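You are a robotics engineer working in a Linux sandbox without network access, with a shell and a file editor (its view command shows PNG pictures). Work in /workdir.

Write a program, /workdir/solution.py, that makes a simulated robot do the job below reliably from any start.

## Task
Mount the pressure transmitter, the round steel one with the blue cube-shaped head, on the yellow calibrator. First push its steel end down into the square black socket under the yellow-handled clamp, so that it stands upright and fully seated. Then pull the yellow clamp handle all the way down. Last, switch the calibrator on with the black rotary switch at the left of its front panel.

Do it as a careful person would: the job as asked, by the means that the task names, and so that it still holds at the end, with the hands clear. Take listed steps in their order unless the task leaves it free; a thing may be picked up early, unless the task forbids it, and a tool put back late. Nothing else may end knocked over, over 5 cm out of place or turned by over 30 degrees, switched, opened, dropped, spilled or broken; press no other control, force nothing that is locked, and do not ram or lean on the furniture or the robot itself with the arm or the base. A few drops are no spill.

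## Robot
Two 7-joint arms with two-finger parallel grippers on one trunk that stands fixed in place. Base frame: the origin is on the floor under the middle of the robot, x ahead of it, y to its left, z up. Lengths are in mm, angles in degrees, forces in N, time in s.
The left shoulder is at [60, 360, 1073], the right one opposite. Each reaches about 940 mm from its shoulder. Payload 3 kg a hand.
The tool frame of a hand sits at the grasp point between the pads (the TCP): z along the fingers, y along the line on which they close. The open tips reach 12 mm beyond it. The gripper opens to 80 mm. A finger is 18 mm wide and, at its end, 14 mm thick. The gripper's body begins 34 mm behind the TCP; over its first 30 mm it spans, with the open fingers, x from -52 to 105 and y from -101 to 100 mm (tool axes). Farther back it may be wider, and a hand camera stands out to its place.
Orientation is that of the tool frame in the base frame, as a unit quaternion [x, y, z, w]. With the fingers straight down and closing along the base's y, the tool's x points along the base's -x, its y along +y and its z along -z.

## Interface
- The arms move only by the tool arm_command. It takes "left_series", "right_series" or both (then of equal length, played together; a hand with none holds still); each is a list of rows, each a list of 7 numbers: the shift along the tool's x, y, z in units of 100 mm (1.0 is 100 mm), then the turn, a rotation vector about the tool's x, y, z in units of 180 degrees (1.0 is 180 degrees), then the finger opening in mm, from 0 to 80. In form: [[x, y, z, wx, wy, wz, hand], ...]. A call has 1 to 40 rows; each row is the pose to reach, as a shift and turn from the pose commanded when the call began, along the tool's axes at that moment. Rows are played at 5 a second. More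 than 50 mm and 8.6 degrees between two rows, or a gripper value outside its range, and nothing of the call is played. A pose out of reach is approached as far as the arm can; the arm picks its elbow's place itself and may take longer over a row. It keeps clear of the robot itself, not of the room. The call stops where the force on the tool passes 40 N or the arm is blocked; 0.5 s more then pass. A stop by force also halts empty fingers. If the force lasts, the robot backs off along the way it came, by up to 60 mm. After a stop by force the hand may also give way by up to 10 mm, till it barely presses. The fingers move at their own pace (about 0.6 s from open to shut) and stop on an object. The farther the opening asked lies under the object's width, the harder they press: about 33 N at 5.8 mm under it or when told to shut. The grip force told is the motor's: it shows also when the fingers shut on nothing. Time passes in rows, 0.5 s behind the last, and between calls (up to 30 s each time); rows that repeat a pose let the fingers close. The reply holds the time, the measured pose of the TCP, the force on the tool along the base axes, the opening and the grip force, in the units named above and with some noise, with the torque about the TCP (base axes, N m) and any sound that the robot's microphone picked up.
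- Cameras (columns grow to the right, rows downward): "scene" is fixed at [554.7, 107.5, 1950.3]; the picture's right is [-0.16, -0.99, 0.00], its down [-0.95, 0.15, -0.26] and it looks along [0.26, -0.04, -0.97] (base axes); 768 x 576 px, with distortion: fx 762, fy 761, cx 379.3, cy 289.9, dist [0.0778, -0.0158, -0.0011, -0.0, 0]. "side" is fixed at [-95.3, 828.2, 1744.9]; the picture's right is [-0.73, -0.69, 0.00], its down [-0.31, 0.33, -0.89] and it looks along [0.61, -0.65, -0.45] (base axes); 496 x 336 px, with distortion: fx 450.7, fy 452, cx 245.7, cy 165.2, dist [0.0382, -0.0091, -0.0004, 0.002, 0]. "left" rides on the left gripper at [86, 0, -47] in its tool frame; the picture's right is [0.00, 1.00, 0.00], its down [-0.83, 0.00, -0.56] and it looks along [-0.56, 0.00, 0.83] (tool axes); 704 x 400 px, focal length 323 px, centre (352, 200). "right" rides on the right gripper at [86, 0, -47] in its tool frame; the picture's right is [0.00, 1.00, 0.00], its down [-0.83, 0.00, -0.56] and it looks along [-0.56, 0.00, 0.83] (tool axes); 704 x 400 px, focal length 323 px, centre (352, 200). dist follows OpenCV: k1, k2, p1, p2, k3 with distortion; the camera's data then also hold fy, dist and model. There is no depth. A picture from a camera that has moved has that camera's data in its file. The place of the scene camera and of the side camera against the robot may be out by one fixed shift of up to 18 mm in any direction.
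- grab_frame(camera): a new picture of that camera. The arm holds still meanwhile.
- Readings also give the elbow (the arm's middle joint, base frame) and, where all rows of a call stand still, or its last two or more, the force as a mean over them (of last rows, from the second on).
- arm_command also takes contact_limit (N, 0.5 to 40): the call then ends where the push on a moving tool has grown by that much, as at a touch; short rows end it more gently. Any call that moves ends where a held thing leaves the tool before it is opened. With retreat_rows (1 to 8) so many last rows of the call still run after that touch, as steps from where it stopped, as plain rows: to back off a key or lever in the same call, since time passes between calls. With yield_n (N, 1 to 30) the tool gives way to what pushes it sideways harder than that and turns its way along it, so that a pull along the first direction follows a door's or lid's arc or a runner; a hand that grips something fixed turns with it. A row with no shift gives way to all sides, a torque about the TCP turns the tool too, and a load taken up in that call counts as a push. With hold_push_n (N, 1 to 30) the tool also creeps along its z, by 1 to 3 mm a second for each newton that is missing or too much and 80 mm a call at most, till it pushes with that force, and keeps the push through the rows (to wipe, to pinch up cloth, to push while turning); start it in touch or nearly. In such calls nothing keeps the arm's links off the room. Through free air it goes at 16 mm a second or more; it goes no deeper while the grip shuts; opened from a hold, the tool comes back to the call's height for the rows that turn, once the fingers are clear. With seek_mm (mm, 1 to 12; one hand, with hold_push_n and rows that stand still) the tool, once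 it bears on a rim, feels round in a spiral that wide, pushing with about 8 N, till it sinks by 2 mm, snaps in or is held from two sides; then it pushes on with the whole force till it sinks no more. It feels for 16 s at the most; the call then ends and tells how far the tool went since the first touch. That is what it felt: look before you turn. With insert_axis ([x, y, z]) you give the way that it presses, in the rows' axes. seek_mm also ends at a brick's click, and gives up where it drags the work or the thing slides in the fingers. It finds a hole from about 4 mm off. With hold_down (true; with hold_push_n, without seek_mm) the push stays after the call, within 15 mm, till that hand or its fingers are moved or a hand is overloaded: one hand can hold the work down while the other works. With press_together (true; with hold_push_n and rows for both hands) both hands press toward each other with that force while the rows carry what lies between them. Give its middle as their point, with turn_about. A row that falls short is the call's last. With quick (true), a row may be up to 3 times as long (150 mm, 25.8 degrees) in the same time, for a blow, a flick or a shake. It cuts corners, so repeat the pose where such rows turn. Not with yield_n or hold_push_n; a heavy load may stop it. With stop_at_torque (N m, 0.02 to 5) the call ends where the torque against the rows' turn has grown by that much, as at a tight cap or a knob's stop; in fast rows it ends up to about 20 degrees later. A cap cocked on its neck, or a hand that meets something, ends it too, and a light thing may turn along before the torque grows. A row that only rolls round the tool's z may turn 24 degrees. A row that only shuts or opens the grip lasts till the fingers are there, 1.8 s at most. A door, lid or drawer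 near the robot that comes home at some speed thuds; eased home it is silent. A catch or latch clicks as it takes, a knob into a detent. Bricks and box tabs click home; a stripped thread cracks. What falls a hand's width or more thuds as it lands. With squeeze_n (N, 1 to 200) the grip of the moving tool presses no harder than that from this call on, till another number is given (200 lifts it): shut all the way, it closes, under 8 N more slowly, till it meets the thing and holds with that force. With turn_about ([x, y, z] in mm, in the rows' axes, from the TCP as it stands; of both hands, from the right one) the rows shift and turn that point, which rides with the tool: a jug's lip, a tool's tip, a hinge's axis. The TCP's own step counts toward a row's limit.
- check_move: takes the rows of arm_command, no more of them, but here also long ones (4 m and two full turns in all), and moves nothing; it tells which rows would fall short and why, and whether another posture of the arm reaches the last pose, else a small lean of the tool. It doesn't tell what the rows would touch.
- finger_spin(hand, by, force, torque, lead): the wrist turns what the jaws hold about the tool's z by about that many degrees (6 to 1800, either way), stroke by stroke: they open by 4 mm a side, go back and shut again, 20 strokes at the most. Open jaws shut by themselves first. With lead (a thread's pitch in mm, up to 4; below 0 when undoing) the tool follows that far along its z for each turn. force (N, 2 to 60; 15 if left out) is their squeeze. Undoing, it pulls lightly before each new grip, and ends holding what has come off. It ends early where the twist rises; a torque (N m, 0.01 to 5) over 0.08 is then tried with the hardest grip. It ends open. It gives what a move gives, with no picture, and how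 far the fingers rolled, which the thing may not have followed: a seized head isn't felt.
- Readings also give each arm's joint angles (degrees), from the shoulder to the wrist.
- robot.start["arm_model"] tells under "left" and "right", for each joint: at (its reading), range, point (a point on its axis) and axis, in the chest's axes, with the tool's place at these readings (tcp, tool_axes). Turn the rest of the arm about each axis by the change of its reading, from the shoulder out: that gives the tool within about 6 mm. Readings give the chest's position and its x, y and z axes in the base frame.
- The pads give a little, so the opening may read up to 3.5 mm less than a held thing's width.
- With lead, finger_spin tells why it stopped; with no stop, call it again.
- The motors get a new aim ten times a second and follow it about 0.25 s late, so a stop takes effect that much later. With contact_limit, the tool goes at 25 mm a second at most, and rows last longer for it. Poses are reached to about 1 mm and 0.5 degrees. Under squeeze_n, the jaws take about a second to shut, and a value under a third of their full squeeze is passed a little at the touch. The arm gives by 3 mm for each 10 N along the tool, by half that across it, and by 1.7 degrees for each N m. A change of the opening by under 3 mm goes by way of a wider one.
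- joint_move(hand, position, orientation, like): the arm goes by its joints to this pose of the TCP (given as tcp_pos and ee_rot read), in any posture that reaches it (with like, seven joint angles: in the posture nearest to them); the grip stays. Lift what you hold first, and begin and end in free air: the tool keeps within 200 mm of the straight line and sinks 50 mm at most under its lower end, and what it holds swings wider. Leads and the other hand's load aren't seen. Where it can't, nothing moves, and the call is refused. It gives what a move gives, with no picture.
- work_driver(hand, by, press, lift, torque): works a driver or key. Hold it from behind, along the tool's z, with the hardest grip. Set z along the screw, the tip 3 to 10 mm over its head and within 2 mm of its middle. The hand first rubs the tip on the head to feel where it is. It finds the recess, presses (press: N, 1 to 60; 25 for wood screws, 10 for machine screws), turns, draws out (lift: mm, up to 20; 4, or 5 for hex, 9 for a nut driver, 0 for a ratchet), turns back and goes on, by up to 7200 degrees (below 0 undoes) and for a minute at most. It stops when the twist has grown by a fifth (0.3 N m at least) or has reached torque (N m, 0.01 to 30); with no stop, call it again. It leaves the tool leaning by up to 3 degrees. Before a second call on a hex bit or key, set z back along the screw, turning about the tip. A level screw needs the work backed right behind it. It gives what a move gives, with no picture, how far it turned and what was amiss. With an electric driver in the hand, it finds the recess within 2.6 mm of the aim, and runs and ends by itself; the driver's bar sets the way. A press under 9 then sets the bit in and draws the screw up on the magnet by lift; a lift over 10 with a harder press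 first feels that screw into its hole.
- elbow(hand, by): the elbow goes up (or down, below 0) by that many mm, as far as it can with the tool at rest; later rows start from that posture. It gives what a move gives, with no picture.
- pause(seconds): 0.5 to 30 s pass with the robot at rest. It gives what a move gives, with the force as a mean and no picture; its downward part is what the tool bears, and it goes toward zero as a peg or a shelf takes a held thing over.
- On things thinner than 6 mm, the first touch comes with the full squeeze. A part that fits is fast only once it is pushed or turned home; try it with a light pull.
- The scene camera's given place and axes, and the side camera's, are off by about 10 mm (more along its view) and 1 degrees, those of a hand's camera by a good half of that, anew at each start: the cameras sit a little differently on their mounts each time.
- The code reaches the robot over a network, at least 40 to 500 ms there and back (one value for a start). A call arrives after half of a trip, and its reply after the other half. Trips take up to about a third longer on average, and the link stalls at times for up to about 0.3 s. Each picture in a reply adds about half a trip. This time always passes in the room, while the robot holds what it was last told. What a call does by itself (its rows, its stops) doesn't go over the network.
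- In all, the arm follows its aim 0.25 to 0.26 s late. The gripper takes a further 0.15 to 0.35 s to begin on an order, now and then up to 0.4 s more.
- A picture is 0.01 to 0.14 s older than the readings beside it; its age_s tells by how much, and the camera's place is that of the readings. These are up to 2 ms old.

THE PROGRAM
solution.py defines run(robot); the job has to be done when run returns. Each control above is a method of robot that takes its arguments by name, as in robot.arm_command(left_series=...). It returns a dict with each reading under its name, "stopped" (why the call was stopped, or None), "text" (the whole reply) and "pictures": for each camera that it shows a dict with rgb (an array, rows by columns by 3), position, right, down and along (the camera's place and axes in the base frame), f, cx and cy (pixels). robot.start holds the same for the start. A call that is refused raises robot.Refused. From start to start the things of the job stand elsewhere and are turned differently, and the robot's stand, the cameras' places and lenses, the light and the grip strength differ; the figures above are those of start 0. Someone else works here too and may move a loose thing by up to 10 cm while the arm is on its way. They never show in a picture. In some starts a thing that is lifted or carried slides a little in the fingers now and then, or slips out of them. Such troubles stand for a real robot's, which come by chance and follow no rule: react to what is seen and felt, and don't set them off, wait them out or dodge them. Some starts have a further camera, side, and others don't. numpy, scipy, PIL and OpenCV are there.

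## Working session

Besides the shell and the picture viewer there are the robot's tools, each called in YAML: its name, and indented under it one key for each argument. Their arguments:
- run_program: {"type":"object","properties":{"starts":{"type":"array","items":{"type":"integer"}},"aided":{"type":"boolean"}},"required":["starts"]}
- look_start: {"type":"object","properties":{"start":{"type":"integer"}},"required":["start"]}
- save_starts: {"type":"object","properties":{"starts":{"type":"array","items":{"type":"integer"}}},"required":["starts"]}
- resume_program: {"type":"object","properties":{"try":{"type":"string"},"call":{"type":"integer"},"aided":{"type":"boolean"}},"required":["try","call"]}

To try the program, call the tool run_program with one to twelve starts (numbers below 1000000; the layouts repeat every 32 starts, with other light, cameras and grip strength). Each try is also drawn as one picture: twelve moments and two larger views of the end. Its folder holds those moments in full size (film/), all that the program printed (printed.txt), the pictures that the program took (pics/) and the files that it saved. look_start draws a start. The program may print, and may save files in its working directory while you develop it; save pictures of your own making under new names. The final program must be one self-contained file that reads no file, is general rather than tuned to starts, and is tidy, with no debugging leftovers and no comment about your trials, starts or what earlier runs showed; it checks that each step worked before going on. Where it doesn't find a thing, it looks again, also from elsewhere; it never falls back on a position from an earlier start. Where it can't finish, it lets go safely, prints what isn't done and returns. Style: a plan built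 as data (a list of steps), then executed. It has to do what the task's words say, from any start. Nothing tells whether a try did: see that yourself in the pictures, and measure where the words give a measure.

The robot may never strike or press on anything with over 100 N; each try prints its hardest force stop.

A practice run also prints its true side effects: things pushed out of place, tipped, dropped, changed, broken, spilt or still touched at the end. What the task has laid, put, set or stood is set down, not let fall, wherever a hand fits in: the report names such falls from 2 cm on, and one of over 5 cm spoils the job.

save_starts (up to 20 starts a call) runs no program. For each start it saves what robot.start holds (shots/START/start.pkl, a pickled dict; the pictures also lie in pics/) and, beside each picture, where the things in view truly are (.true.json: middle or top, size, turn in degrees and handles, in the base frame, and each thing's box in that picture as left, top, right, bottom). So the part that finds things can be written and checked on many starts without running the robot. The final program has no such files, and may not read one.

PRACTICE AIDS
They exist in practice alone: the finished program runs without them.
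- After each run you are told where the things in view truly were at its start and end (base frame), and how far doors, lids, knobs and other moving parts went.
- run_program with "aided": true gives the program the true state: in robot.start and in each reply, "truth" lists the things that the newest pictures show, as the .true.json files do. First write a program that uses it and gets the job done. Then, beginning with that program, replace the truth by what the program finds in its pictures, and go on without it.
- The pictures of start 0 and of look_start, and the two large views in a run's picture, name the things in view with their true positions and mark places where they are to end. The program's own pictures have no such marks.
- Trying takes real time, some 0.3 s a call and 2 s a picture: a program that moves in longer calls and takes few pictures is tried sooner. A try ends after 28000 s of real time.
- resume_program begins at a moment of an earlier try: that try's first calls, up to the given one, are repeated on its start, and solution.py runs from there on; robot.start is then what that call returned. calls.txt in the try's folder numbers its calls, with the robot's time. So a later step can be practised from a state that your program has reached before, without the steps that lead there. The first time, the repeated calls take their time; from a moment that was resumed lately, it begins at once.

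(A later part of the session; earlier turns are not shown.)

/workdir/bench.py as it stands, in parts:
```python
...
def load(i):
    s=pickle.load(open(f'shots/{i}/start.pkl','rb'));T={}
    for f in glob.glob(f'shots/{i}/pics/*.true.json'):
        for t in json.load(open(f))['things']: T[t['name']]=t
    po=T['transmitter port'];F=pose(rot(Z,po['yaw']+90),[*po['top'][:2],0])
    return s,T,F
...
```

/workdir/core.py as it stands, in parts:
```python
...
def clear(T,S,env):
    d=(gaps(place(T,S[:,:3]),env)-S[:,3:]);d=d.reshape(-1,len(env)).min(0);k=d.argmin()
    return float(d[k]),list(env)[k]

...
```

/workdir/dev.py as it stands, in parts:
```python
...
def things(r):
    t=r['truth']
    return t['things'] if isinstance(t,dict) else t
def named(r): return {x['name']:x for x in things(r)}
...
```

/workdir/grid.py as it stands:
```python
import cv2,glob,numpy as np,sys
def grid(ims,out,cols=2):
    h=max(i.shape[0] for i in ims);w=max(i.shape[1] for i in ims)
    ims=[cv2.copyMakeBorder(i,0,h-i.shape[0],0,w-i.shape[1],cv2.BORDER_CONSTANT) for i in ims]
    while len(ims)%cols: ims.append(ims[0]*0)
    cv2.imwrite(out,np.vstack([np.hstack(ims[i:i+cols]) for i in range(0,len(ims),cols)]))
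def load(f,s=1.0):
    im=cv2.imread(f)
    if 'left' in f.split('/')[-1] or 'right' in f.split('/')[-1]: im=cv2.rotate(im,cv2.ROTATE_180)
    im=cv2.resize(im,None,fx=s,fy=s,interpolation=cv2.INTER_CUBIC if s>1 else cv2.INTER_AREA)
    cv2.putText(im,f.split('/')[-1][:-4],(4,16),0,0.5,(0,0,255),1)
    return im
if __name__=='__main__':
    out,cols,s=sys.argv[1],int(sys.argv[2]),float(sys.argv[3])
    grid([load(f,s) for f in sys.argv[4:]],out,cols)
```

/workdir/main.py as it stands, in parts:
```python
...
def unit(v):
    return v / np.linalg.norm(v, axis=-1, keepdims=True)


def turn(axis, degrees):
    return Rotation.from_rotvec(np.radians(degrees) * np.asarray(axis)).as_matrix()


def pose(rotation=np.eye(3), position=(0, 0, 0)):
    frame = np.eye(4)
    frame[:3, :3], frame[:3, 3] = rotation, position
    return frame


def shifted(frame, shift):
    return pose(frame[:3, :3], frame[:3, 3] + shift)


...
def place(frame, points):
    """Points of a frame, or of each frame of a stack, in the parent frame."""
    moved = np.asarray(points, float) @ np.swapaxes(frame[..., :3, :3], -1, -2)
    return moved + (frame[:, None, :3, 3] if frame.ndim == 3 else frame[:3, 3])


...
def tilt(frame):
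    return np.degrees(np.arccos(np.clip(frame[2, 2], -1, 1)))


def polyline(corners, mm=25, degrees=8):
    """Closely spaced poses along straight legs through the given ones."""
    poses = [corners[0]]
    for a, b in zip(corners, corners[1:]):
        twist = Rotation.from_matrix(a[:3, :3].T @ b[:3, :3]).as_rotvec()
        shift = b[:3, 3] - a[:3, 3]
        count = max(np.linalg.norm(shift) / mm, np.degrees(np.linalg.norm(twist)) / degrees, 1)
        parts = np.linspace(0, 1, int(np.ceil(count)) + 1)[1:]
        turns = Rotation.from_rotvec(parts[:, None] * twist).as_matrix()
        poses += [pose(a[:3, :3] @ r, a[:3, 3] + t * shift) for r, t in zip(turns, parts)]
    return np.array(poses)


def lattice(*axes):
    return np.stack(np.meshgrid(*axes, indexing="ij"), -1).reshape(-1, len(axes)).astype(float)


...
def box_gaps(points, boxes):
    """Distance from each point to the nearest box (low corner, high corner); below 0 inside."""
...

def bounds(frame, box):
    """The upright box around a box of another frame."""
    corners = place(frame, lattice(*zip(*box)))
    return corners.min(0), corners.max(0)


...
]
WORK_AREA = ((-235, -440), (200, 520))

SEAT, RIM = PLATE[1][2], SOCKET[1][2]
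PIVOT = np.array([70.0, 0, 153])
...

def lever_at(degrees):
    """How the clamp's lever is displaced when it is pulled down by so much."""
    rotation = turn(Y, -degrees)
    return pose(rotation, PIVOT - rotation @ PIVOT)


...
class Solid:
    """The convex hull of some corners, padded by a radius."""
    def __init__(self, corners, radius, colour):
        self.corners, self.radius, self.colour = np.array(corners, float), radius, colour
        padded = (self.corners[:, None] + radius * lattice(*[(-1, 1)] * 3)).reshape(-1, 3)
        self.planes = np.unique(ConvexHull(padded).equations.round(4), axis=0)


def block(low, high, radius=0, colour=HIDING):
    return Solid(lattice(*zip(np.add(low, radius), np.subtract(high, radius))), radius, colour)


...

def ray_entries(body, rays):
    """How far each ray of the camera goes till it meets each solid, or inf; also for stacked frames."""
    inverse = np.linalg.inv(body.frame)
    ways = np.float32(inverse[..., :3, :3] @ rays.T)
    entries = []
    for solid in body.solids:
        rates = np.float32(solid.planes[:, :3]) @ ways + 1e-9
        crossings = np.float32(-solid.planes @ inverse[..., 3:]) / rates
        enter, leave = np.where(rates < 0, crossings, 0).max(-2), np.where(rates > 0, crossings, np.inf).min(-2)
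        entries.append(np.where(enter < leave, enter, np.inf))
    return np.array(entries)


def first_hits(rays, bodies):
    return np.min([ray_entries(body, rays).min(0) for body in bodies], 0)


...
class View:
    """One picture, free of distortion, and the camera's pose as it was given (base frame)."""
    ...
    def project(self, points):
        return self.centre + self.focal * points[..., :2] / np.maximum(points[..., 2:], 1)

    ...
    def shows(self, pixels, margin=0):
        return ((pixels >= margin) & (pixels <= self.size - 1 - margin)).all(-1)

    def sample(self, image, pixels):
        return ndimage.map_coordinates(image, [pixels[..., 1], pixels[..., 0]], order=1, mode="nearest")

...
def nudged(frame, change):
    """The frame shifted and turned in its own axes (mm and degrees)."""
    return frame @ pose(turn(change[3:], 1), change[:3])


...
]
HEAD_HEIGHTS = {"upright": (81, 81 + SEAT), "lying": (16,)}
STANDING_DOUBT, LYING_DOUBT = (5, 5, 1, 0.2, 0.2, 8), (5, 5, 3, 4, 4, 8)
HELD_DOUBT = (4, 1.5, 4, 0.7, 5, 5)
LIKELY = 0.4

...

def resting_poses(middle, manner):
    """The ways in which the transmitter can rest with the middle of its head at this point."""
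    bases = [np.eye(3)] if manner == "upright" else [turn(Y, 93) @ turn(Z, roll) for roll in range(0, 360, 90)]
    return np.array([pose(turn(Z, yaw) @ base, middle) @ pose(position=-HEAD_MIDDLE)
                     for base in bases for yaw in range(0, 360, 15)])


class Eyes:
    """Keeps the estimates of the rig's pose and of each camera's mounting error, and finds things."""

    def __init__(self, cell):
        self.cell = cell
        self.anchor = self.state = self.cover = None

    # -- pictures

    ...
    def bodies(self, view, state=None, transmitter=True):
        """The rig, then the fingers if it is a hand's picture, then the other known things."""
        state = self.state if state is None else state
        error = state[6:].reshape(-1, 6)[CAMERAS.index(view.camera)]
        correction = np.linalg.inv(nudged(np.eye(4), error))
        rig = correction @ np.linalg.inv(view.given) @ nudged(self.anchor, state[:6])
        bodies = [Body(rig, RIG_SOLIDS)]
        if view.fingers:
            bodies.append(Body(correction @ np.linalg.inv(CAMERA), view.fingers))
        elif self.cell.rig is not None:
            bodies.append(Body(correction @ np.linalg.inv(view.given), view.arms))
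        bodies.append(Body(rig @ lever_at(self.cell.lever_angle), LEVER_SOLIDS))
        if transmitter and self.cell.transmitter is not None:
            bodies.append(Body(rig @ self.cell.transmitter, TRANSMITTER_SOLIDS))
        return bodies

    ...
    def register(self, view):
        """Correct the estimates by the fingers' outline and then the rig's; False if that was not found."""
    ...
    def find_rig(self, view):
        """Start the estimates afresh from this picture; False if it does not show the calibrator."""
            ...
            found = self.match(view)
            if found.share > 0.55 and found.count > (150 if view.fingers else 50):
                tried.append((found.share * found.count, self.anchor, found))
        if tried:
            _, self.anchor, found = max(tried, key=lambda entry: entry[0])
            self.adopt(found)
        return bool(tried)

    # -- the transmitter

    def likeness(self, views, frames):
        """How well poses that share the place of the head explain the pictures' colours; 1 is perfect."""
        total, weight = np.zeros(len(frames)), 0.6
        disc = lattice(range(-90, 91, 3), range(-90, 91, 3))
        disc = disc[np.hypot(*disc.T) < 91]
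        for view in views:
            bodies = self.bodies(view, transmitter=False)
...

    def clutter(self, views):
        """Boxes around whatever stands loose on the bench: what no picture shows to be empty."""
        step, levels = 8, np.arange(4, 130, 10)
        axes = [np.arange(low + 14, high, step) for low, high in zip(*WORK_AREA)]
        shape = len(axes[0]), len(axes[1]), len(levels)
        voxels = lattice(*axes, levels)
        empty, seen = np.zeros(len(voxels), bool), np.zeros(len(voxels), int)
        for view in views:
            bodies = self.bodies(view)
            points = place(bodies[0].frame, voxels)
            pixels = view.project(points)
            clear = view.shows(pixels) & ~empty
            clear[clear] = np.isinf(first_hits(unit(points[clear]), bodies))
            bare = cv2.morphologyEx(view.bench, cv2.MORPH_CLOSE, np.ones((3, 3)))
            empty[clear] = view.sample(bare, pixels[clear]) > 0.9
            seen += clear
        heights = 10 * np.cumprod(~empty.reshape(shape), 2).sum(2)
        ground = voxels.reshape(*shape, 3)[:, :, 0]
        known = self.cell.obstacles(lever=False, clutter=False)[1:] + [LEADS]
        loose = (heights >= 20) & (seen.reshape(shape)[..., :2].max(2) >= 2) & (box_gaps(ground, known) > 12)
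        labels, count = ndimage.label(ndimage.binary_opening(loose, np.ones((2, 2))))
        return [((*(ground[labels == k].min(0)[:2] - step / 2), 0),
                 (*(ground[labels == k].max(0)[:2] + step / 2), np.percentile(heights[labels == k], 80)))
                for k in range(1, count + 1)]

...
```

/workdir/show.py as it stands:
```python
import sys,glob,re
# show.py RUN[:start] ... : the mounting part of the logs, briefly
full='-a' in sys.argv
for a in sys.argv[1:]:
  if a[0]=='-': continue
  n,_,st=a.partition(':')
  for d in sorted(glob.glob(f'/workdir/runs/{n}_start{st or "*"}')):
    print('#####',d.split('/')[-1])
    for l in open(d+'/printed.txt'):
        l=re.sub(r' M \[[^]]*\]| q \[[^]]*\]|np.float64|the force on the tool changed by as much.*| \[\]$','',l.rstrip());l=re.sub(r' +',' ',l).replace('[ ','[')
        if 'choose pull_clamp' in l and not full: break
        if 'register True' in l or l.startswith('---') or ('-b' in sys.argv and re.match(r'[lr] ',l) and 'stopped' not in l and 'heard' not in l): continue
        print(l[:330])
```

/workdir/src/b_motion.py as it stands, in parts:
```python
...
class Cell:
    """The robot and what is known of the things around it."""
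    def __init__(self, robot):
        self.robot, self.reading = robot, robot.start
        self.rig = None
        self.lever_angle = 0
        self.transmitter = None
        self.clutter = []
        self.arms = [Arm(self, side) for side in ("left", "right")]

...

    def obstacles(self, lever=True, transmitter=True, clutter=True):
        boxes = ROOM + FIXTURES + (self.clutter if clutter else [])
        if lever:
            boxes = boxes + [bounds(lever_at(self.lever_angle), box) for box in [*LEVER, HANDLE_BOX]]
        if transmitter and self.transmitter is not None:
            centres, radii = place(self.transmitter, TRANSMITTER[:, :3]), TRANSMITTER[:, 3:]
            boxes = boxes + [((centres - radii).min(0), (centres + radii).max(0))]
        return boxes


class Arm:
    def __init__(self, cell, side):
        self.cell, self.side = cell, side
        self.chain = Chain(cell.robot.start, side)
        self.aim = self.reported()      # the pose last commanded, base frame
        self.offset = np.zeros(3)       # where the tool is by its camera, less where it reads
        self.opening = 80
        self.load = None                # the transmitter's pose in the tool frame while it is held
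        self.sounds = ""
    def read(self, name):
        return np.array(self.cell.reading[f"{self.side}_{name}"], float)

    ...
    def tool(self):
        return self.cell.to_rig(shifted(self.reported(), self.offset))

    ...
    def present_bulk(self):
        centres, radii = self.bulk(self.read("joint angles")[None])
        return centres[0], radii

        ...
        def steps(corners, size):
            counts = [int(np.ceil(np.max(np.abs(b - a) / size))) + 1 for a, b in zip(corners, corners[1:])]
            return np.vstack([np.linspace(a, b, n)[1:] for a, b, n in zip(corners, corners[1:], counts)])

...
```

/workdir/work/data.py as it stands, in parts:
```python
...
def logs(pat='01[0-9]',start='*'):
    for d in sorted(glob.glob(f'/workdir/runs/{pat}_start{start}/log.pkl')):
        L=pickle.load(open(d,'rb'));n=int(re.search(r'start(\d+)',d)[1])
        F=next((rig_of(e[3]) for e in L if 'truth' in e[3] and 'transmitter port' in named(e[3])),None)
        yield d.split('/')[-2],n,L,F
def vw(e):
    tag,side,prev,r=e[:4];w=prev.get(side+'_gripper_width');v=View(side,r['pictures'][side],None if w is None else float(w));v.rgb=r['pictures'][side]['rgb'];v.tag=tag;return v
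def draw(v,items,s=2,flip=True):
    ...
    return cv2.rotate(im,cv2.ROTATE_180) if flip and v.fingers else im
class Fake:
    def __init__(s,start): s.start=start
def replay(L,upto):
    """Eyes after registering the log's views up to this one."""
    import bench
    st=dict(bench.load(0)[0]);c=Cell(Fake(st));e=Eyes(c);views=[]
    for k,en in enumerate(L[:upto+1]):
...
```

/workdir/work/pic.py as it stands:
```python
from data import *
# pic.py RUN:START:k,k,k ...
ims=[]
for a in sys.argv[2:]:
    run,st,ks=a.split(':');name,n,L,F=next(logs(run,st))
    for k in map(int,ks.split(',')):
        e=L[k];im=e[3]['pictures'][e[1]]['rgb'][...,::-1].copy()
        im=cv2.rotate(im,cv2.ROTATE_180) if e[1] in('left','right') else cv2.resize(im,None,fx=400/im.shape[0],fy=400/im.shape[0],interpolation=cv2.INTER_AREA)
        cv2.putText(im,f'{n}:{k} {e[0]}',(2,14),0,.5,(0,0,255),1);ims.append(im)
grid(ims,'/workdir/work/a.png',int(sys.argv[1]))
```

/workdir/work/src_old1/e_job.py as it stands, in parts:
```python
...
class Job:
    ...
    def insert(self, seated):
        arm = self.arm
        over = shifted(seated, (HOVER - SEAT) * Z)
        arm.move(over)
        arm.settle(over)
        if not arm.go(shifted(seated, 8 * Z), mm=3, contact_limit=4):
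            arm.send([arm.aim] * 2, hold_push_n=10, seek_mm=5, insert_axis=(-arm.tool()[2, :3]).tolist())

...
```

```bash
cd /workdir && python work/pic.py 3 016:103:11 016:104:10 016:107:10 016:108:17 016:111:10,11 016:113:10 016:115:10 016:101:10; python show.py 016:108 | sed -n 14,50p | cut -c1-200;  python show.py 016:111 -b | sed -n 14,26p | cut -c1-200
```

```text
INJECTED DROP at [29.2 77.4 42.5]
r send2<deliver t 47.1 p [7.6 26.1 123.4] F [-0.2 0.1 1. ] w 42.1 0.1
seat the transmitter in the socket: the right hand was stopped: injected
r send2<grip t 49.1 p [8.1 25.9 123.6] F [-0.1 -0.9 1.3] w 63.9 0.1
r send2<retreat t 53.7 p [-52.2 24.9 188.9] F [-1.1 -0.9 -0. ] w 63.9 0.2
 [9] search [29.9 80.4 -0. ] tilt 0.0 yaw -47 | true centre [30.8 80.1 49.3] tilt 0 yaw -48 ERR [-0.9 0.3 -1.4]
r send2<grip t 68.4 p [-93.6 6.9 321.1] F [-0.4 -1.2 -0. ] w 80.0 0.1
 [11] search [30. 81.2 0.5] tilt 0.0 yaw -48 | true centre [30.7 80.2 49.5] tilt 0 yaw -48 ERR [-0.7 0.9 -1. ]
 [11] clutter [[-169, 186, -121, 282, 108], [-153, -102, -121, -54, 100], [-137, -222, -121, -198, 100], [-129, -278, -113, -238, 62], [87, -430, 199, -406, 130]]
 choose plan_transfer ('right', (29.1), 9.8, 2.0)
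r send2<grip t 82.2 p [-4.6 119. 140.5] F [0.2 0.3 -0.8] w 59.6 0.1
 [12] follow [30.8 79.9 0.3] tilt 0.0 yaw -48 | true centre [30.9 80.5 49.4] tilt 0 yaw -48 ERR [-0. -0.7 -1. ]
r send2<pick_up t 85.6 p [15.1 96.9 111. ] F [0.1 -0.1 -0.2] w 59.6 0.1
 [13] follow [30.9 80. 0.4] tilt 0.0 yaw -48 | true centre [31. 80.5 49.4] tilt 0 yaw -48 ERR [-0.1 -0.5 -0.9]
r send2<pick_up t 88.8 p [31.7 79.5 84.3] F [-0.3 -1.1 0.6] w 59.6 0.0
r send2<grip t 91.0 p [31.8 79.6 84.1] F [0.8 0. 0. ] w 29.9 24.7
r send2<deliver t 92.6 p [29. 81.3 125.8] F [0.5 0.8 -2. ] w 29.9 25.3
 [14] held [27.6 83. 42.7] tilt 0.5 yaw -48 | true centre [29.1 82.5 90.4] tilt 0 yaw -48 ERR [-1.2 0.1 0.2]
r send2<deliver t 96.5 p [-0.7 1.1 124.4] F [-0.3 -0.2 3. ] w 31.1 24.0
 [15] held NONE | true centre [0.9 4.1 80.4] tilt 7 yaw -31
seat the transmitter in the socket: the transmitter is not in the hand as it should be
r send2<let_go t 98.5 p [-0.9 1.2 124.8] F [0.6 0.5 1.4] w 30.6 23.7 ["stopped in row 3 (right hand): 
r send2<grip t 100.5 p [-0.5 0.5 124.1] F [-0.4 -0.1 0.6] w 63.9 0.3
r send2<retreat t 105.1 p [-51.7 29.9 191. ] F [-0.1 0.3 -0.5] w 63.8 0.0
 [16] search [-110.6 -8.2 17.1] tilt 91.1 yaw 11 | true centre [-99. -53.9 20.4] tilt 90 yaw -78 ERR [-2.7 -1.4 -4.3]
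r send2<grip t 115.5 p [-243.3 -64.2 337.9] F [0.4 0. -0.4] w 79.7 0.0
 [18] search NONE | true centre [-99.2 -53.8 20.5] tilt 90 yaw -78
 [21] search NONE | true centre [-99.5 -53.8 20.6] tilt 90 yaw -78
 [24] search NONE | true centre [-99.6 -53.9 20.6] tilt 90 yaw -78
 [27] search NONE | true centre [-99.6 -53.9 20.8] tilt 90 yaw -78
 [30] search [-110.3 -6.4 21.3] tilt 91.4 yaw -169 | true centre [-99.4 -54. 20.8] tilt 90 yaw -78 ERR [-1.7 0.5 -0.7]
 [30] clutter [[-169, 186, -121, 282, 70], [-161, 338, -105, 450, 78], [-137, -238, -113, -198, 110], [111, -430, 199, -406, 130]]
 choose plan_transfer ('right', (3.2), 12.6, 31.7)
r send2<grip t 180.9 p [-99.8 -112.5 101.9] F [-0.4 -0.3 -0.2] w 59.9 0.0
 [31] follow [-110.9 -5.2 19. ] tilt 89.7 yaw -168 | true centre [-99.3 -54.1 20.6] tilt 90 yaw -78 ERR [-1.6 2. -1.4]
r send2<pick_up t 184.2 p [-95.9 -99.1 65.8] F [0.5 0.5 0.2] w 59.9 0.1
 [32] follow [-110.7 -5.3 19.5] tilt 89.6 yaw -168 | true centre [-99.3 -54.1 20.5] tilt 90 yaw -78 ERR [-1.5 1.8 -0.7]
 [14] clutter [[-169, 186, -105, 306, 78], [-161, 330, -97, 434, 130], [-153, -326, -121, -294, 90], [111, -430, 135, -406, 130], [143, -430, 199, -406, 130]]
 choose plan_transfer ('left', (25.8), 10.6, 7.8)
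 [15] follow [-67.6 43.2 17.6] tilt 90.6 yaw -89 | true centre [-117.3 44.5 19. ] tilt 90 yaw -1 ERR [1.7 -0.6 -1.9]
 [16] follow [-68.6 43.4 18.2] tilt 90.5 yaw -89 | true centre [-117.3 44.6 19.1] tilt 90 yaw -1 ERR [0.7 -0.5 -1.3]
seat the transmitter in the socket: the transmitter is no longer where it was
 [17] search [93.6 290.2 20.6] tilt 93.3 yaw -72 | true centre [-117.3 44.6 19.1] tilt 90 yaw -1 ERR [207.3 293.4 -1.2]
 [19] search NONE | true centre [-117.2 44.9 19.1] tilt 90 yaw -1
 [22] search NONE | true centre [-117.3 44.7 19.2] tilt 90 yaw -1
 [25] search [-69.5 43.7 20.3] tilt 91.2 yaw -77 | true centre [-117.1 44.4 19.1] tilt 90 yaw -1 ERR [-0.4 -0.2 0.2]
 [25] clutter [[-169, 186, -105, 306, 74], [-161, 330, -97, 426, 130], [-153, -326, -121, -294, 90], [111, -422, 127, -406, 130], [143, -430, 199, -406, 130]]
 choose plan_transfer ('left', (24.2), 8.9, 7.8)
 [26] follow [-68. 43.2 17.9] tilt 90.6 yaw -89 | true centre [-117.2 44.5 18.9] tilt 90 yaw -1 ERR [1.2 -0.7 -1.5]
 [27] follow [-68.5 43.4 18.4] tilt 90.6 yaw -89 | true centre [-117.2 44.5 18.9] tilt 90 yaw -1 ERR [0.6 -0.6 -1. ]
```

View /workdir/work/a.png

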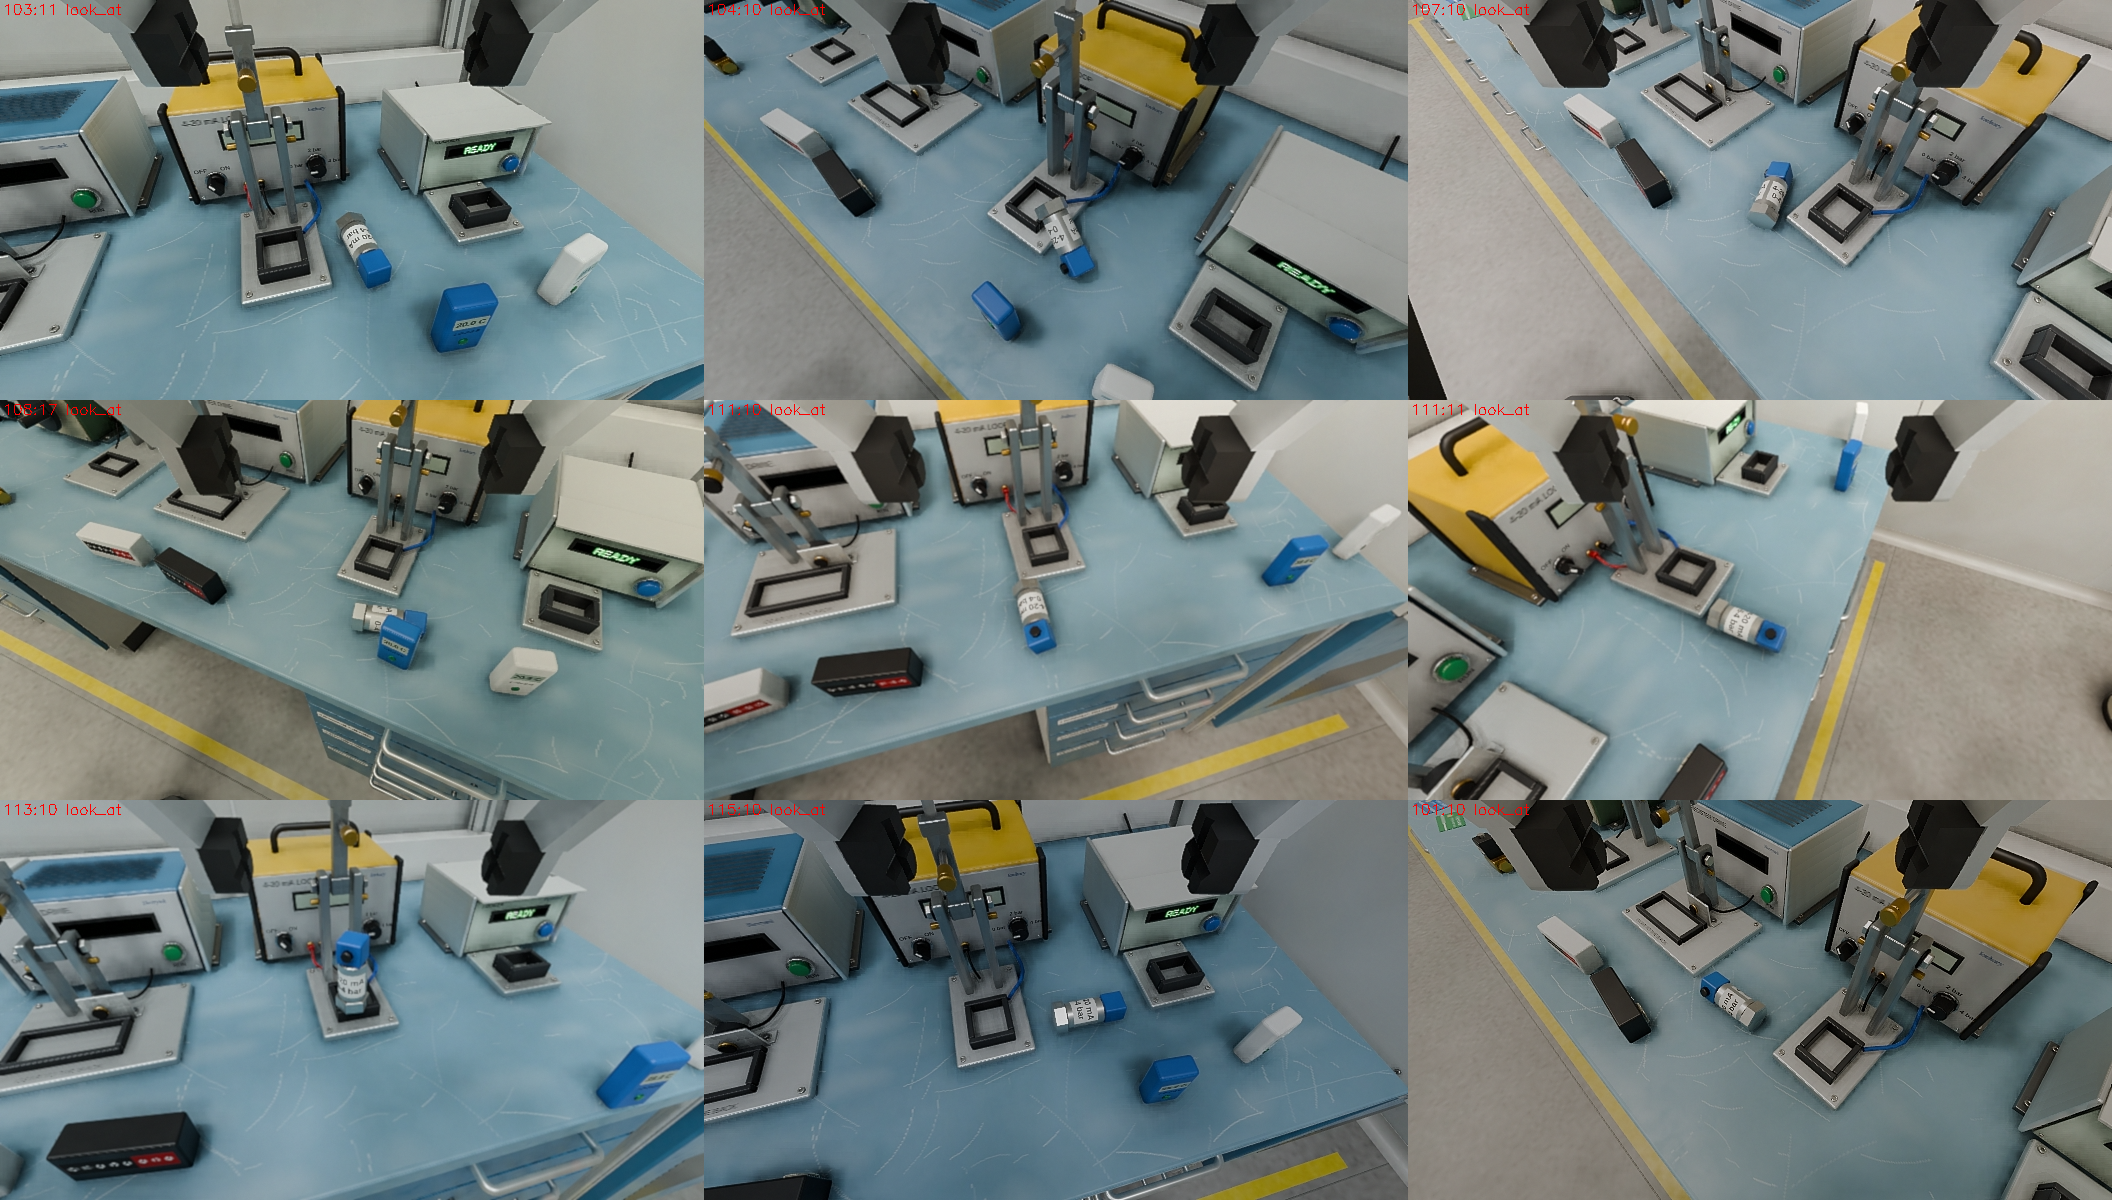

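```bash
cd /workdir && python work/pic.py 2 016:108:14,15; python - <<'E'
import sys;sys.path.insert(0,'/workdir/work')
from data import *
name,n,L,F=next(logs('016','108'))
for k in (13,14,15):
    r=L[k][3];t=named(r)['pressure transmitter'];p=L[k][2];tool=pose(Rotation.from_quat(p['right_ee_rot']).as_matrix(),p['right_tcp_pos'])
    print(k,t,place(np.linalg.inv(tool),t['centre']),(np.linalg.inv(F)@tool)[:3,:3].round(2).tolist(),p['right_ft_force'],p['right_ft_torque'],p['text'][-300:])
E
grep -n "" runs/016_start108/calls.txt | sed -n 60,80p | cut -c1-200
```

```text
13 {'name': 'pressure transmitter', 'centre': [730.0, -289.0, 898.0], 'size': [40.0, 40.0, 96.0], 'yaw': 42.0, 'tilt': 0, 'foot_top_z': [850.0, 946.0]} [25.   0.6 60.8] [[-0.5, 0.75, 0.45], [0.56, 0.67, -0.5], [-0.67, 0.0, -0.75]] [0.1, -0.1, -0.2] [0.04, 0.01, -0.03] th: 59.6
right_finger_force: 0.1
right_joint angles: [42.1, 24.3, -32.1, 113.9, -47.1, 33.2, 100.4]
right_elbow: [232.8, -264.1, 1332.6]
right joints allow a turn about the tool's z of: [90.0, -310.0]
chest position: [-0.1, 0.2, 1072.9]
chest axes: [[1.0, 0.0, 0.0], [0.0, 1.0, 0.0], [0.0, 0.0, 1.0]]
14 {'name': 'pressure transmitter', 'centre': [728.0, -287.0, 939.0], 'size': [40.0, 40.0, 96.0], 'yaw': 42.0, 'tilt': 0, 'foot_top_z': [891.0, 987.0]} [25.3  0.4 25.3] [[-0.5, 0.74, 0.45], [0.55, 0.67, -0.5], [-0.67, 0.0, -0.74]] [0.5, 0.8, -2.0] [0.03, 0.01, 0.0] .9
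right_finger_force: 25.3
right_joint angles: [39.9, 24.4, -31.8, 111.8, -45.6, 33.4, 96.8]
right_elbow: [236.9, -269.2, 1334.5]
right joints allow a turn about the tool's z of: [90.0, -310.0]
chest position: [0.0, 0.2, 1072.9]
chest axes: [[1.0, 0.0, -0.0001], [0.0, 1.0, 0.0], [0.0001, 0.0, 1.0]]
15 {'name': 'pressure transmitter', 'centre': [700.0, -365.0, 929.0], 'size': [40.0, 40.0, 96.0], 'yaw': 59.0, 'tilt': 7, 'foot_top_z': [878.0, 980.0]} [30.6  3.4 32.5] [[-0.65, 0.5, 0.58], [0.37, 0.87, -0.33], [-0.67, 0.01, -0.75]] [-0.3, -0.2, 3.0] [0.06, -0.05, 0.02] 1
right_finger_force: 24.0
right_joint angles: [33.6, 17.9, -38.2, 124.0, -62.0, 9.6, 89.2]
right_elbow: [219.9, -313.3, 1357.2]
right joints allow a turn about the tool's z of: [130.0, -300.0]
chest position: [-0.2, 0.2, 1072.9]
chest axes: [[1.0, 0.0, 0.0001], [0.0, 1.0, 0.0], [-0.0001, 0.0, 1.0]]
60:60 115.5 s arm_command
61:61 115.8 s grab_frame
62:62 118.8 s joint_move
63:63 119.1 s grab_frame
64:64 121.2 s grab_frame
65:65 124.2 s joint_move
66:66 124.5 s grab_frame
67:67 127.4 s joint_move
68:68 127.7 s grab_frame
69:69 131.6 s grab_frame
70:70 135.2 s joint_move
71:71 135.5 s grab_frame
72:72 139.3 s joint_move
73:73 139.6 s grab_frame
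74:74 144.2 s grab_frame
75:75 146.6 s joint_move
76:76 148.2 s joint_move
77:77 148.5 s grab_frame
78:78 151.6 s joint_move
79:79 151.9 s grab_frame
80:80 155.1 s grab_frame
```

View /workdir/work/a.png

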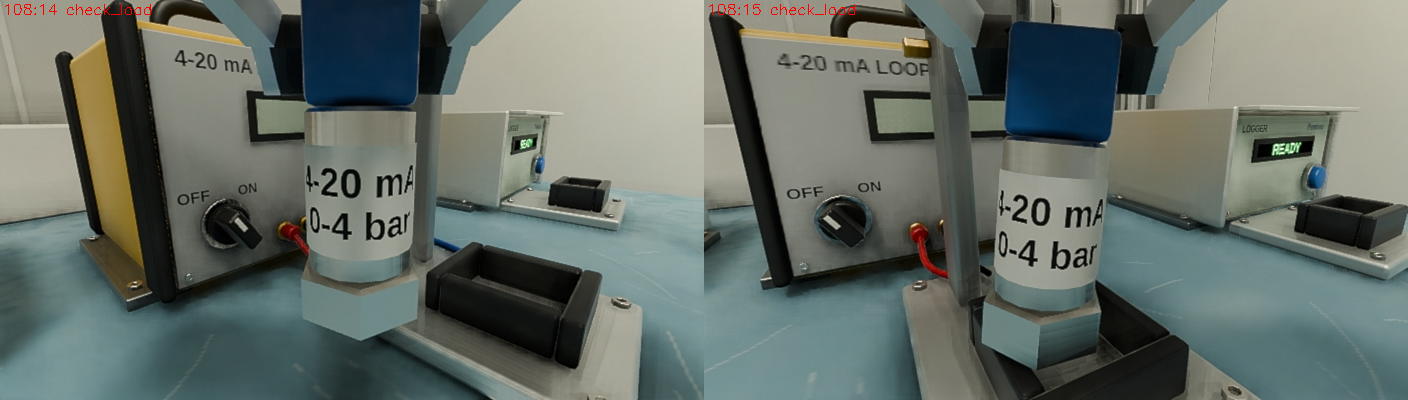

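```bash
cd /workdir && cat work/moved.py; python work/moved.py 016 | cut -c1-200; python - <<'E'
import sys;sys.path.insert(0,'/workdir/work')
from data import *
for name,n,L,F in logs('01[56]'):
    T=[t for e in L if 'truth' in e[3] for t in things(e[3]) if t['name']=='data logger']
    if T and n<104: print(n,T[0],place(np.linalg.inv(F),T[0]['centre']))
E
```

```text
from data import *
for name,n,L,F in logs(sys.argv[1]):
    seen={};out=[]
    for k,e in enumerate(L):
        if 'truth' not in e[3]: continue
        for t in things(e[3]):
            if t['name'] in('data logger','meter register','pressure transmitter'):
                c=place(np.linalg.inv(F),t['centre']);old=seen.setdefault(t['name'],[])
                if t['name']=='pressure transmitter':
                    if old and np.linalg.norm(c-old[-1])>5 and not any(x[0] in('check_load',) for x in L[:k+1]): out.append(f'T {old[-1]}->{c} at {k} {e[0]}')
                    old.append(c)
                elif c[2]<200 and not any(np.linalg.norm(c-o)<4 for o in old): old.append(c)
    print(name,*out,{k[:5]:[o[:2].round().astype(int).tolist() for o in v] for k,v in seen.items() if k[0]!='p'})
016_start100 {'data ': [[-140, -157], [-120, -297]], 'meter': [[-144, 240], [-139, 390]]}
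016_start101 {'data ': [[-140, -178], [-120, -318]], 'meter': [[-143, 240], [-138, 390]]}
016_start102 {'meter': [[-144, 240], [-139, 390]], 'data ': [[-180, -240], [-159, -380]]}
016_start103 {'meter': [[-144, 240], [-139, 390]], 'data ': [[-140, -154], [-120, -294]]}
016_start104 {'data ': [[-140, -68], [-120, -208]], 'meter': [[-143, 240], [-138, 390]]}
016_start107 {'data ': [[-140, -275], [-120, -415]], 'meter': [[-143, 240]]}
016_start108 {'data ': [[-140, -76], [-120, -216], [-141, -71], [-143, -62]], 'meter': [[-143, 240], [-138, 390]]}
016_start110 {'data ': [[-140, -81], [-120, -221]], 'meter': [[-144, 240], [-139, 390]]}
016_start111 {'meter': [[-144, 240], [-139, 390]], 'data ': [[-141, -315], [-120, -454]]}
016_start113 {'meter': [[-144, 240], [-139, 390]], 'data ': [[-207, -240], [-187, -380]]}
016_start114 {'meter': [[-143, 240], [-139, 390]], 'data ': [[-140, -173], [-120, -313]]}
016_start115 {'meter': [[-144, 240], [-139, 390]], 'data ': [[-141, -179], [-120, -319]]}
100 {'name': 'data logger', 'centre': [769.0, 23.0, 890.0], 'size': [44.0, 24.0, 80.0], 'yaw': -50.0, 'tilt': 0, 'foot_top_z': [850.0, 930.0]} [-140. -157.   40.]
101 {'name': 'data logger', 'centre': [660.0, -248.0, 890.0], 'size': [44.0, 24.0, 80.0], 'yaw': -95.0, 'tilt': 0, 'foot_top_z': [850.0, 930.0]} [-140. -178.   40.]
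102 {'name': 'data logger', 'centre': [941.0, -205.0, 890.0], 'size': [44.0, 24.0, 80.0], 'yaw': -50.0, 'tilt': 0, 'foot_top_z': [850.0, 930.0]} [-179.6 -240.4   40. ]
103 {'name': 'data logger', 'centre': [802.0, -10.0, 890.0], 'size': [44.0, 24.0, 80.0], 'yaw': -50.0, 'tilt': 0, 'foot_top_z': [850.0, 930.0]} [-140.  -154.1   40. ]
```

```bash
cd /workdir && python - <<'E'
def sub(f,a,b):
    s=open(f).read();assert s.count(a)==1,(f,a,s.count(a));open(f,'w').write(s.replace(a,b))
def between(f,a,b,new):
    s=open(f).read();i=s.index(a);j=s.index(b,i);open(f,'w').write(s[:i]+new+s[j:])
A,B,C,D,E=[f'src/{n}.py' for n in('a_geometry','b_motion','c_sight','d_eyes','e_job')]
sub(A,'''WORK_AREA = ((-235, -440), (200, 520))
''','''WORK_AREA = ((-235, -440), (200, 520))
LOGGER = ((-12, -22, 0), (12, 22, 80))        # a loose data logger as blue as the transmitter's head
''')
sub(A,'''def polyline(''','''def heading_of(frame):
    return np.degrees(np.arctan2(frame[1, 0], frame[0, 0]))


def polyline(''')
sub(B,'''        self.transmitter = None
        self.clutter = []
''','''        self.transmitter = self.logger = None
        self.clutter = []
''')
between(B,'''    def obstacles(self''','''class Arm''','''    def obstacles(self, lever=True, transmitter=True, clutter=True):
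        boxes = ROOM + FIXTURES + (self.clutter if clutter else [])
        if lever:
            boxes += [bounds(lever_at(self.lever_angle), box) for box in [*LEVER, HANDLE_BOX]]
        if self.logger is not None:
            boxes += [bounds(self.logger, padded(LOGGER, 3))]
        if transmitter and self.transmitter is not None:
            centres = place(self.transmitter, TRANSMITTER[:3, :3])
            boxes += [padded((centre, centre), radius) for centre, radius in zip(centres, TRANSMITTER[:3, 3])]
        return boxes


''')
sub(A,'''def bounds(''','''def padded(box, margin):
    return np.subtract(box[0], margin), np.add(box[1], margin)


def bounds(''')
sub(C,'''        padded = (self.corners[:, None] + radius * lattice(*[(-1, 1)] * 3)).reshape(-1, 3)
        self.planes = np.unique(ConvexHull(padded)''','''        outer = (self.corners[:, None] + radius * lattice(*[(-1, 1)] * 3)).reshape(-1, 3)
        self.planes = np.unique(ConvexHull(outer)''')
sub(C,"Solid(lattice(*zip(np.add(low, radius), np.subtract(high, radius))), radius, colour)","Solid(lattice(*zip(*padded((low, high), -radius))), radius, colour)")
sub(C,'''

def ray_entries''','''LOGGER_SOLIDS, LOGGER_HALO = [block(*LOGGER, 5, BLUE)], [block(*padded(LOGGER, 2))]


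def ray_entries''')
between(D,'HEAD_HEIGHTS =','LIKELY','''STANDING_DOUBT, FALLEN_DOUBT, HELD_DOUBT = (5, 5, 1, 0.2, 0.2, 8), (4, 4, 4, 6, 6, 10), (4, 1.5, 4, 1.5, 5, 5)
LOGGER_DOUBT = (6, 6, 0.5, 0.2, 0.2, 10)
''')
between(D,'def resting_poses','class Eyes','''def resting_poses(middle):
    """The ways in which the transmitter can stand, lean or lie with the middle of its head at this point."""
    frames = np.array([pose(turn(Z, yaw) @ turn(Y, lean) @ turn(Z, roll), middle) @ pose(position=-HEAD_MIDDLE)
                       for lean in range(0, 136, 15) for yaw in range(0, 360, 15) for roll in range(0, 360, 90)])
    ground = lowest(frames)
    return frames[(ground > -14) & (ground < RIM + 8)]


def stood_up(frame, level):
    return pose(turn(Z, heading_of(frame)), (*place(frame, HEAD_MIDDLE)[:2], level))


''')
sub(A,'''def lever_at(''','''def lowest(frames):
    """The height of the transmitter's lowest point in a pose, or in each of a stack."""
    return (place(frames, TRANSMITTER[:, :3])[..., 2] - TRANSMITTER[:, 3]).min(-1)


def lever_at(''')
sub(D,'''        if transmitter and self.cell.transmitter is not None:
            bodies.append''','''        if self.cell.logger is not None:
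            bodies.append(Body(rig @ self.cell.logger, LOGGER_SOLIDS))
        if transmitter and self.cell.transmitter is not None:
            bodies.append''')
between(D,'    # -- the transmitter','    def clutter','''    # -- the loose things

    def free_range(self, view, rays):
        """How far along each ray a new blue thing would show; against the logger it would not show at all."""
        bodies = self.bodies(view, transmitter=False)
        free = view.shows(view.project(1000 * rays))
        if self.cell.logger is not None:
            free &= np.isinf(first_hits(rays, [Body(bodies[-1].frame, LOGGER_HALO)]))
        return np.where(free, first_hits(rays, bodies), 0)

    def blue_places(self, views, size):
        """Middles of boxes of this size over the bench that look blue from all sides, the bluest first."""
        step = 5
        axes = [*map(np.arange, *WORK_AREA, (step, step)), np.arange(step, 135, step)]
        voxels = lattice(*axes)
        seen = [place(self.bodies(view)[0].frame, voxels) for view in views]
        blue = np.array([view.sample(view.masks[BLUE], view.project(points)) for view, points in zip(views, seen)])
        some = blue.max(0) > 0.5
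        some[some] = box_gaps(voxels[some], FIXTURES) > 0
        shown = np.array([self.free_range(view, unit(points[some])) > np.linalg.norm(points[some], axis=1)
                          for view, points in zip(views, seen)])
        votes = np.full(len(voxels), -1.0)
        votes[some] = ((2 * blue[:, some] - 1) * shown).sum(0) / np.maximum(shown.sum(0), 2)
        votes = ndimage.uniform_filter(votes.reshape([*map(len, axes)]), np.floor_divide(size, step), cval=-1,
                                       mode="constant")
        votes = ndimage.gaussian_filter(votes, 0.8).ravel()
        while votes.max() > 0:
            middle = voxels[np.argmax(votes)]
            votes[np.linalg.norm(voxels - middle, axis=1) < 28] = -1
            yield middle

    def refine(self, views, guess, doubt, axes=np.eye(3), solids=TRANSMITTER_SOLIDS):
        """Fit a thing's outline; the doubt is along and about these axes, through its head."""
        about = pose(axes, place(guess, HEAD_MIDDLE))
        scenes = [(view, self.bodies(view, transmitter=False)) for view in views]

        def frame(state):
            return nudged(about, state) @ np.linalg.inv(about) @ guess

        def shown(state):
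            return [(view, Body(bodies[0].frame @ frame(state), solids), bodies) for view, bodies in scenes]

        found = fit(np.zeros(6), np.diag(np.square(doubt, dtype=float)), shown)
        return frame(found.state), found.share

    def find_logger(self, views):
        """The pose of the blue logger, or None."""
        for middle in itertools.islice(self.blue_places(views, (15, 25, 55)), 2):
            fits = [self.refine(views, pose(turn(Z, yaw), middle * (1, 1, 0)), LOGGER_DOUBT, solids=LOGGER_SOLIDS)
                    for yaw in range(0, 180, 45)]
            frame, share = max(fits, key=lambda found: found[1])
            if share > 0.55:
                return frame
        return None

    def likeness(self, views, frames):
        """How well poses that share the place of the head explain the pictures' colours; 1 is perfect."""
        total, weight = np.zeros(len(frames)), 0
        disc = lattice(range(-90, 91, 3), range(-90, 91, 3))
        disc = disc[np.hypot(*disc.T) < 91]
        for view in views:
            seen = self.bodies(view)[0].frame @ frames
            middle = place(seen[0], HEAD_MIDDLE)
            across = unit(np.cross(middle, Y))
            points = middle + disc @ [across, np.cross(across, unit(middle))]
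            pixels, rays = view.project(points), unit(points)
            limit = self.free_range(view, rays)
            entries = ray_entries(Body(seen, TRANSMITTER_CORE), rays)
            part = np.where(entries.min(0) < limit, entries.argmin(0), 3)
            blue, black, bench = (view.sample(mask, pixels) for mask in (*view.masks[[BLUE, BLACK]], view.bench))
            around = (np.hypot(*disc.T) < 36) & (limit > np.linalg.norm(middle))
            evidence = np.array([2 * blue - 1, 4 * black - 2, 0.1 - 0.25 * bench - blue, -blue * around])
            total += np.maximum(evidence[part, np.arange(len(disc))].sum(1) / 150, -0.2)
            weight += around[np.hypot(*disc.T) < 20].mean()
        return total / max(weight, 0.6)

    def at_rest(self, views, guess):
        """The transmitter's pose near the guess, exactly upright if it stands, and how well that fits."""
        frame = guess
        if tilt(guess) > 1:
            frame, share = self.refine(views, guess, FALLEN_DOUBT, guess[:3, :3])
        level = min((0, SEAT, RIM), key=lambda height: abs(frame[2, 3] - height))
        if tilt(frame) < 5:
            frame, share = self.refine(views, stood_up(frame, level), STANDING_DOUBT)
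        return frame, (share + self.likeness(views, frame[None])[0]) / 2

    def follow(self, view, guess):
        """The pose of the transmitter if it rests near the guess, else None."""
        frame, merit = self.at_rest([view], guess)
        return frame if merit > LIKELY else None

    def held(self, view, tool, guess):
        """The pose of the transmitter between the fingers, where it can swing and slide down, or None."""
        across = tool[:3, 1]
        forward = unit(np.cross(across, guess[:3, 2]))
        axes = np.c_[forward, across, np.cross(forward, across)]
        fits = [self.refine([view], shifted(guess, -drop * Z), HELD_DOUBT, axes) for drop in (0, 6, 12)]
        frame, share = max(fits, key=lambda found: found[1])
        return frame if share > LIKELY else None

    def search(self, views):
        """The transmitter's pose, wherever on the bench it stands, leans or lies, or None."""
        rolls = np.array([pose(turn(Z, roll)) for roll in range(0, 360, 15)])
        best, best_merit = None, LIKELY
        for middle in itertools.islice(self.blue_places(views, (15, 15, 15)), 5):
            frames = resting_poses(middle)
            scores = self.likeness(views, frames)
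            for _ in range(3):
                if scores.max() > 0.15 and best_merit < CERTAIN:
                    rolled = frames[np.argmax(scores)] @ rolls
                    frame, merit = self.at_rest(views, rolled[np.argmax(self.likeness(views, rolled))])
                    if merit > best_merit:
                        best, best_merit = frame, merit
                    scores[frames[:, :3, 2] @ rolled[0, :3, 2] > 0.92] = 0
            if best_merit > CERTAIN:
                break
        return best

''')
sub(D,"LIKELY = 0.4","LIKELY, CERTAIN = 0.45, 0.75")
s=open('work/data.py').read()
s=s.replace("v=View(side,r['pictures'][side],None if w is None else float(w));","v=View(side,r['pictures'][side],None if w is None else float(w),arms=[] if w is not None else bulks(prev));")
s=s.replace("def vw(e):","""class Fake:
    def __init__(s,start): s.start=start
START0=pickle.load(open('/workdir/shots/0/start.pkl','rb'));CELL0=Cell(Fake(START0))
def bulks(r):
    CELL0.reading=r;return [a.present_bulk() for a in CELL0.arms]
def vw(e):""")
s=s[:s.rindex("class Fake:")]+'''def steps(L):
    """Replay the log: yields k, entry, view, eyes."""
    c=Cell(Fake(START0));e=Eyes(c)
    for k,en in enumerate(L):
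        v=vw(en);c.lever_angle=en[4]['lever'];c.transmitter=None
        if c.rig is None: e.find_rig(v)
        elif en[0]!='check_load': e.register(v)
        yield k,en,v,e
def true_of(e,en):
    t=named(en[3]).get('pressure transmitter')
    return t and (place(np.linalg.inv(e.cell.rig),t['centre']),t['tilt'],(t['yaw']-90-heading_of(e.cell.rig)+180)%360-180)
'''
open('work/data.py','w').write(s)
E
cat > work/s2.py <<'E'
from data import *
import time
at_rest=Eyes.at_rest;M=[]
def ar(e,*a):
    o=at_rest(e,*a);M.append(round(o[1],2));return o
Eyes.at_rest=ar
for name,n,L,F in logs(sys.argv[1],sys.argv[2] if len(sys.argv)>2 else '*'):
    views=[];done=0;last=None
    for k,en,v,e in steps(L):
        views.append(v)
        if k>=3 and [x[0] for x in L[k-2:k+1]]==['overviews','look_at','look_at'] and true_of(e,en):
            c,tl,yaw=true_of(e,en)
            done=done+1 if last is not None and np.linalg.norm(c-last)<3 else 0;last=c
            if done>=2: break
            t0=time.time();V=views[-3:];e.cell.logger=None;e.cell.logger=lg=e.find_logger(V);t1=time.time();M.clear();f=e.search(V)
            TL=[place(np.linalg.inv(e.cell.rig),t['centre']) for x in L[k-2:k+1] for t in things(x[3]) if t['name']=='data logger']
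            o=f'{n}:{k} logger '+('NONE' if lg is None else f'{min(np.linalg.norm((t-lg[:3,3])[:2]) for t in TL):.1f}')+f' true {c} tilt {tl} | '
            if f is None: o+='NONE'
            else: o+=f'err {place(f,48*Z)-c} tilt {tilt(f):.0f} '+(f'dyaw {(heading_of(f)-yaw+180)%360-180:.0f}' if tl<5 else f'roll {np.degrees(np.arctan2(f[2,1],-f[2,0])):.0f}')
            print(o,[float(m) for m in M],f'{t1-t0:.1f}+{time.time()-t1:.1f}s',flush=True)
E
(timeout 560 python work/s2.py 016 > work/o1.txt 2>&1 &  timeout 560 python work/s2.py 015 > work/o2.txt 2>&1; wait); cat work/o1.txt work/o2.txt
```

```text
Traceback (most recent call last):
  File "/workdir/work/s2.py", line 17, in <module>
    o=f'{n}:{k} logger '+('NONE' if lg is None else f'{min(np.linalg.norm((t-lg[:3,3])[:2]) for t in TL):.1f}')+f' true {c} tilt {tl} | '
                                                       ~~~^^^^^^^^^^^^^^^^^^^^^^^^^^^^^^^^^^^^^^^^^^^^^^
ValueError: min() iterable argument is empty
104:5 logger 0.9 true [-48.9  85.2  50.3] tilt 0 | err [ 1.1  0.9 -1.8] tilt 0 dyaw -1 [0.8] 0.3+1.3s
105:5 logger 1.4 true [-199.2    8.8   48.9] tilt 0 | err [-0.1 -0.  -0.5] tilt 0 dyaw -0 [0.84] 0.2+0.9s
105:8 logger 0.9 true [-199.2    8.4   48.6] tilt 0 | NONE [0.25, 0.44, 0.22, 0.19, 0.17, 0.23, 0.33, 0.2] 0.3+3.3s
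Traceback (most recent call last):
  File "/workdir/work/s2.py", line 15, in <module>
    t0=time.time();V=views[-3:];e.cell.logger=None;e.cell.logger=lg=e.find_logger(V);t1=time.time();M.clear();f=e.search(V)
                                                                                                                ~~~~~~~~^^^
  File "/workdir/main.py", line 1222, in search
    scores = self.likeness(views, frames)
  File "/workdir/main.py", line 1178, in likeness
    middle = place(seen[0], HEAD_MIDDLE)
                   ~~~~^^^
IndexError: index 0 is out of bounds for axis 0 with size 0
```

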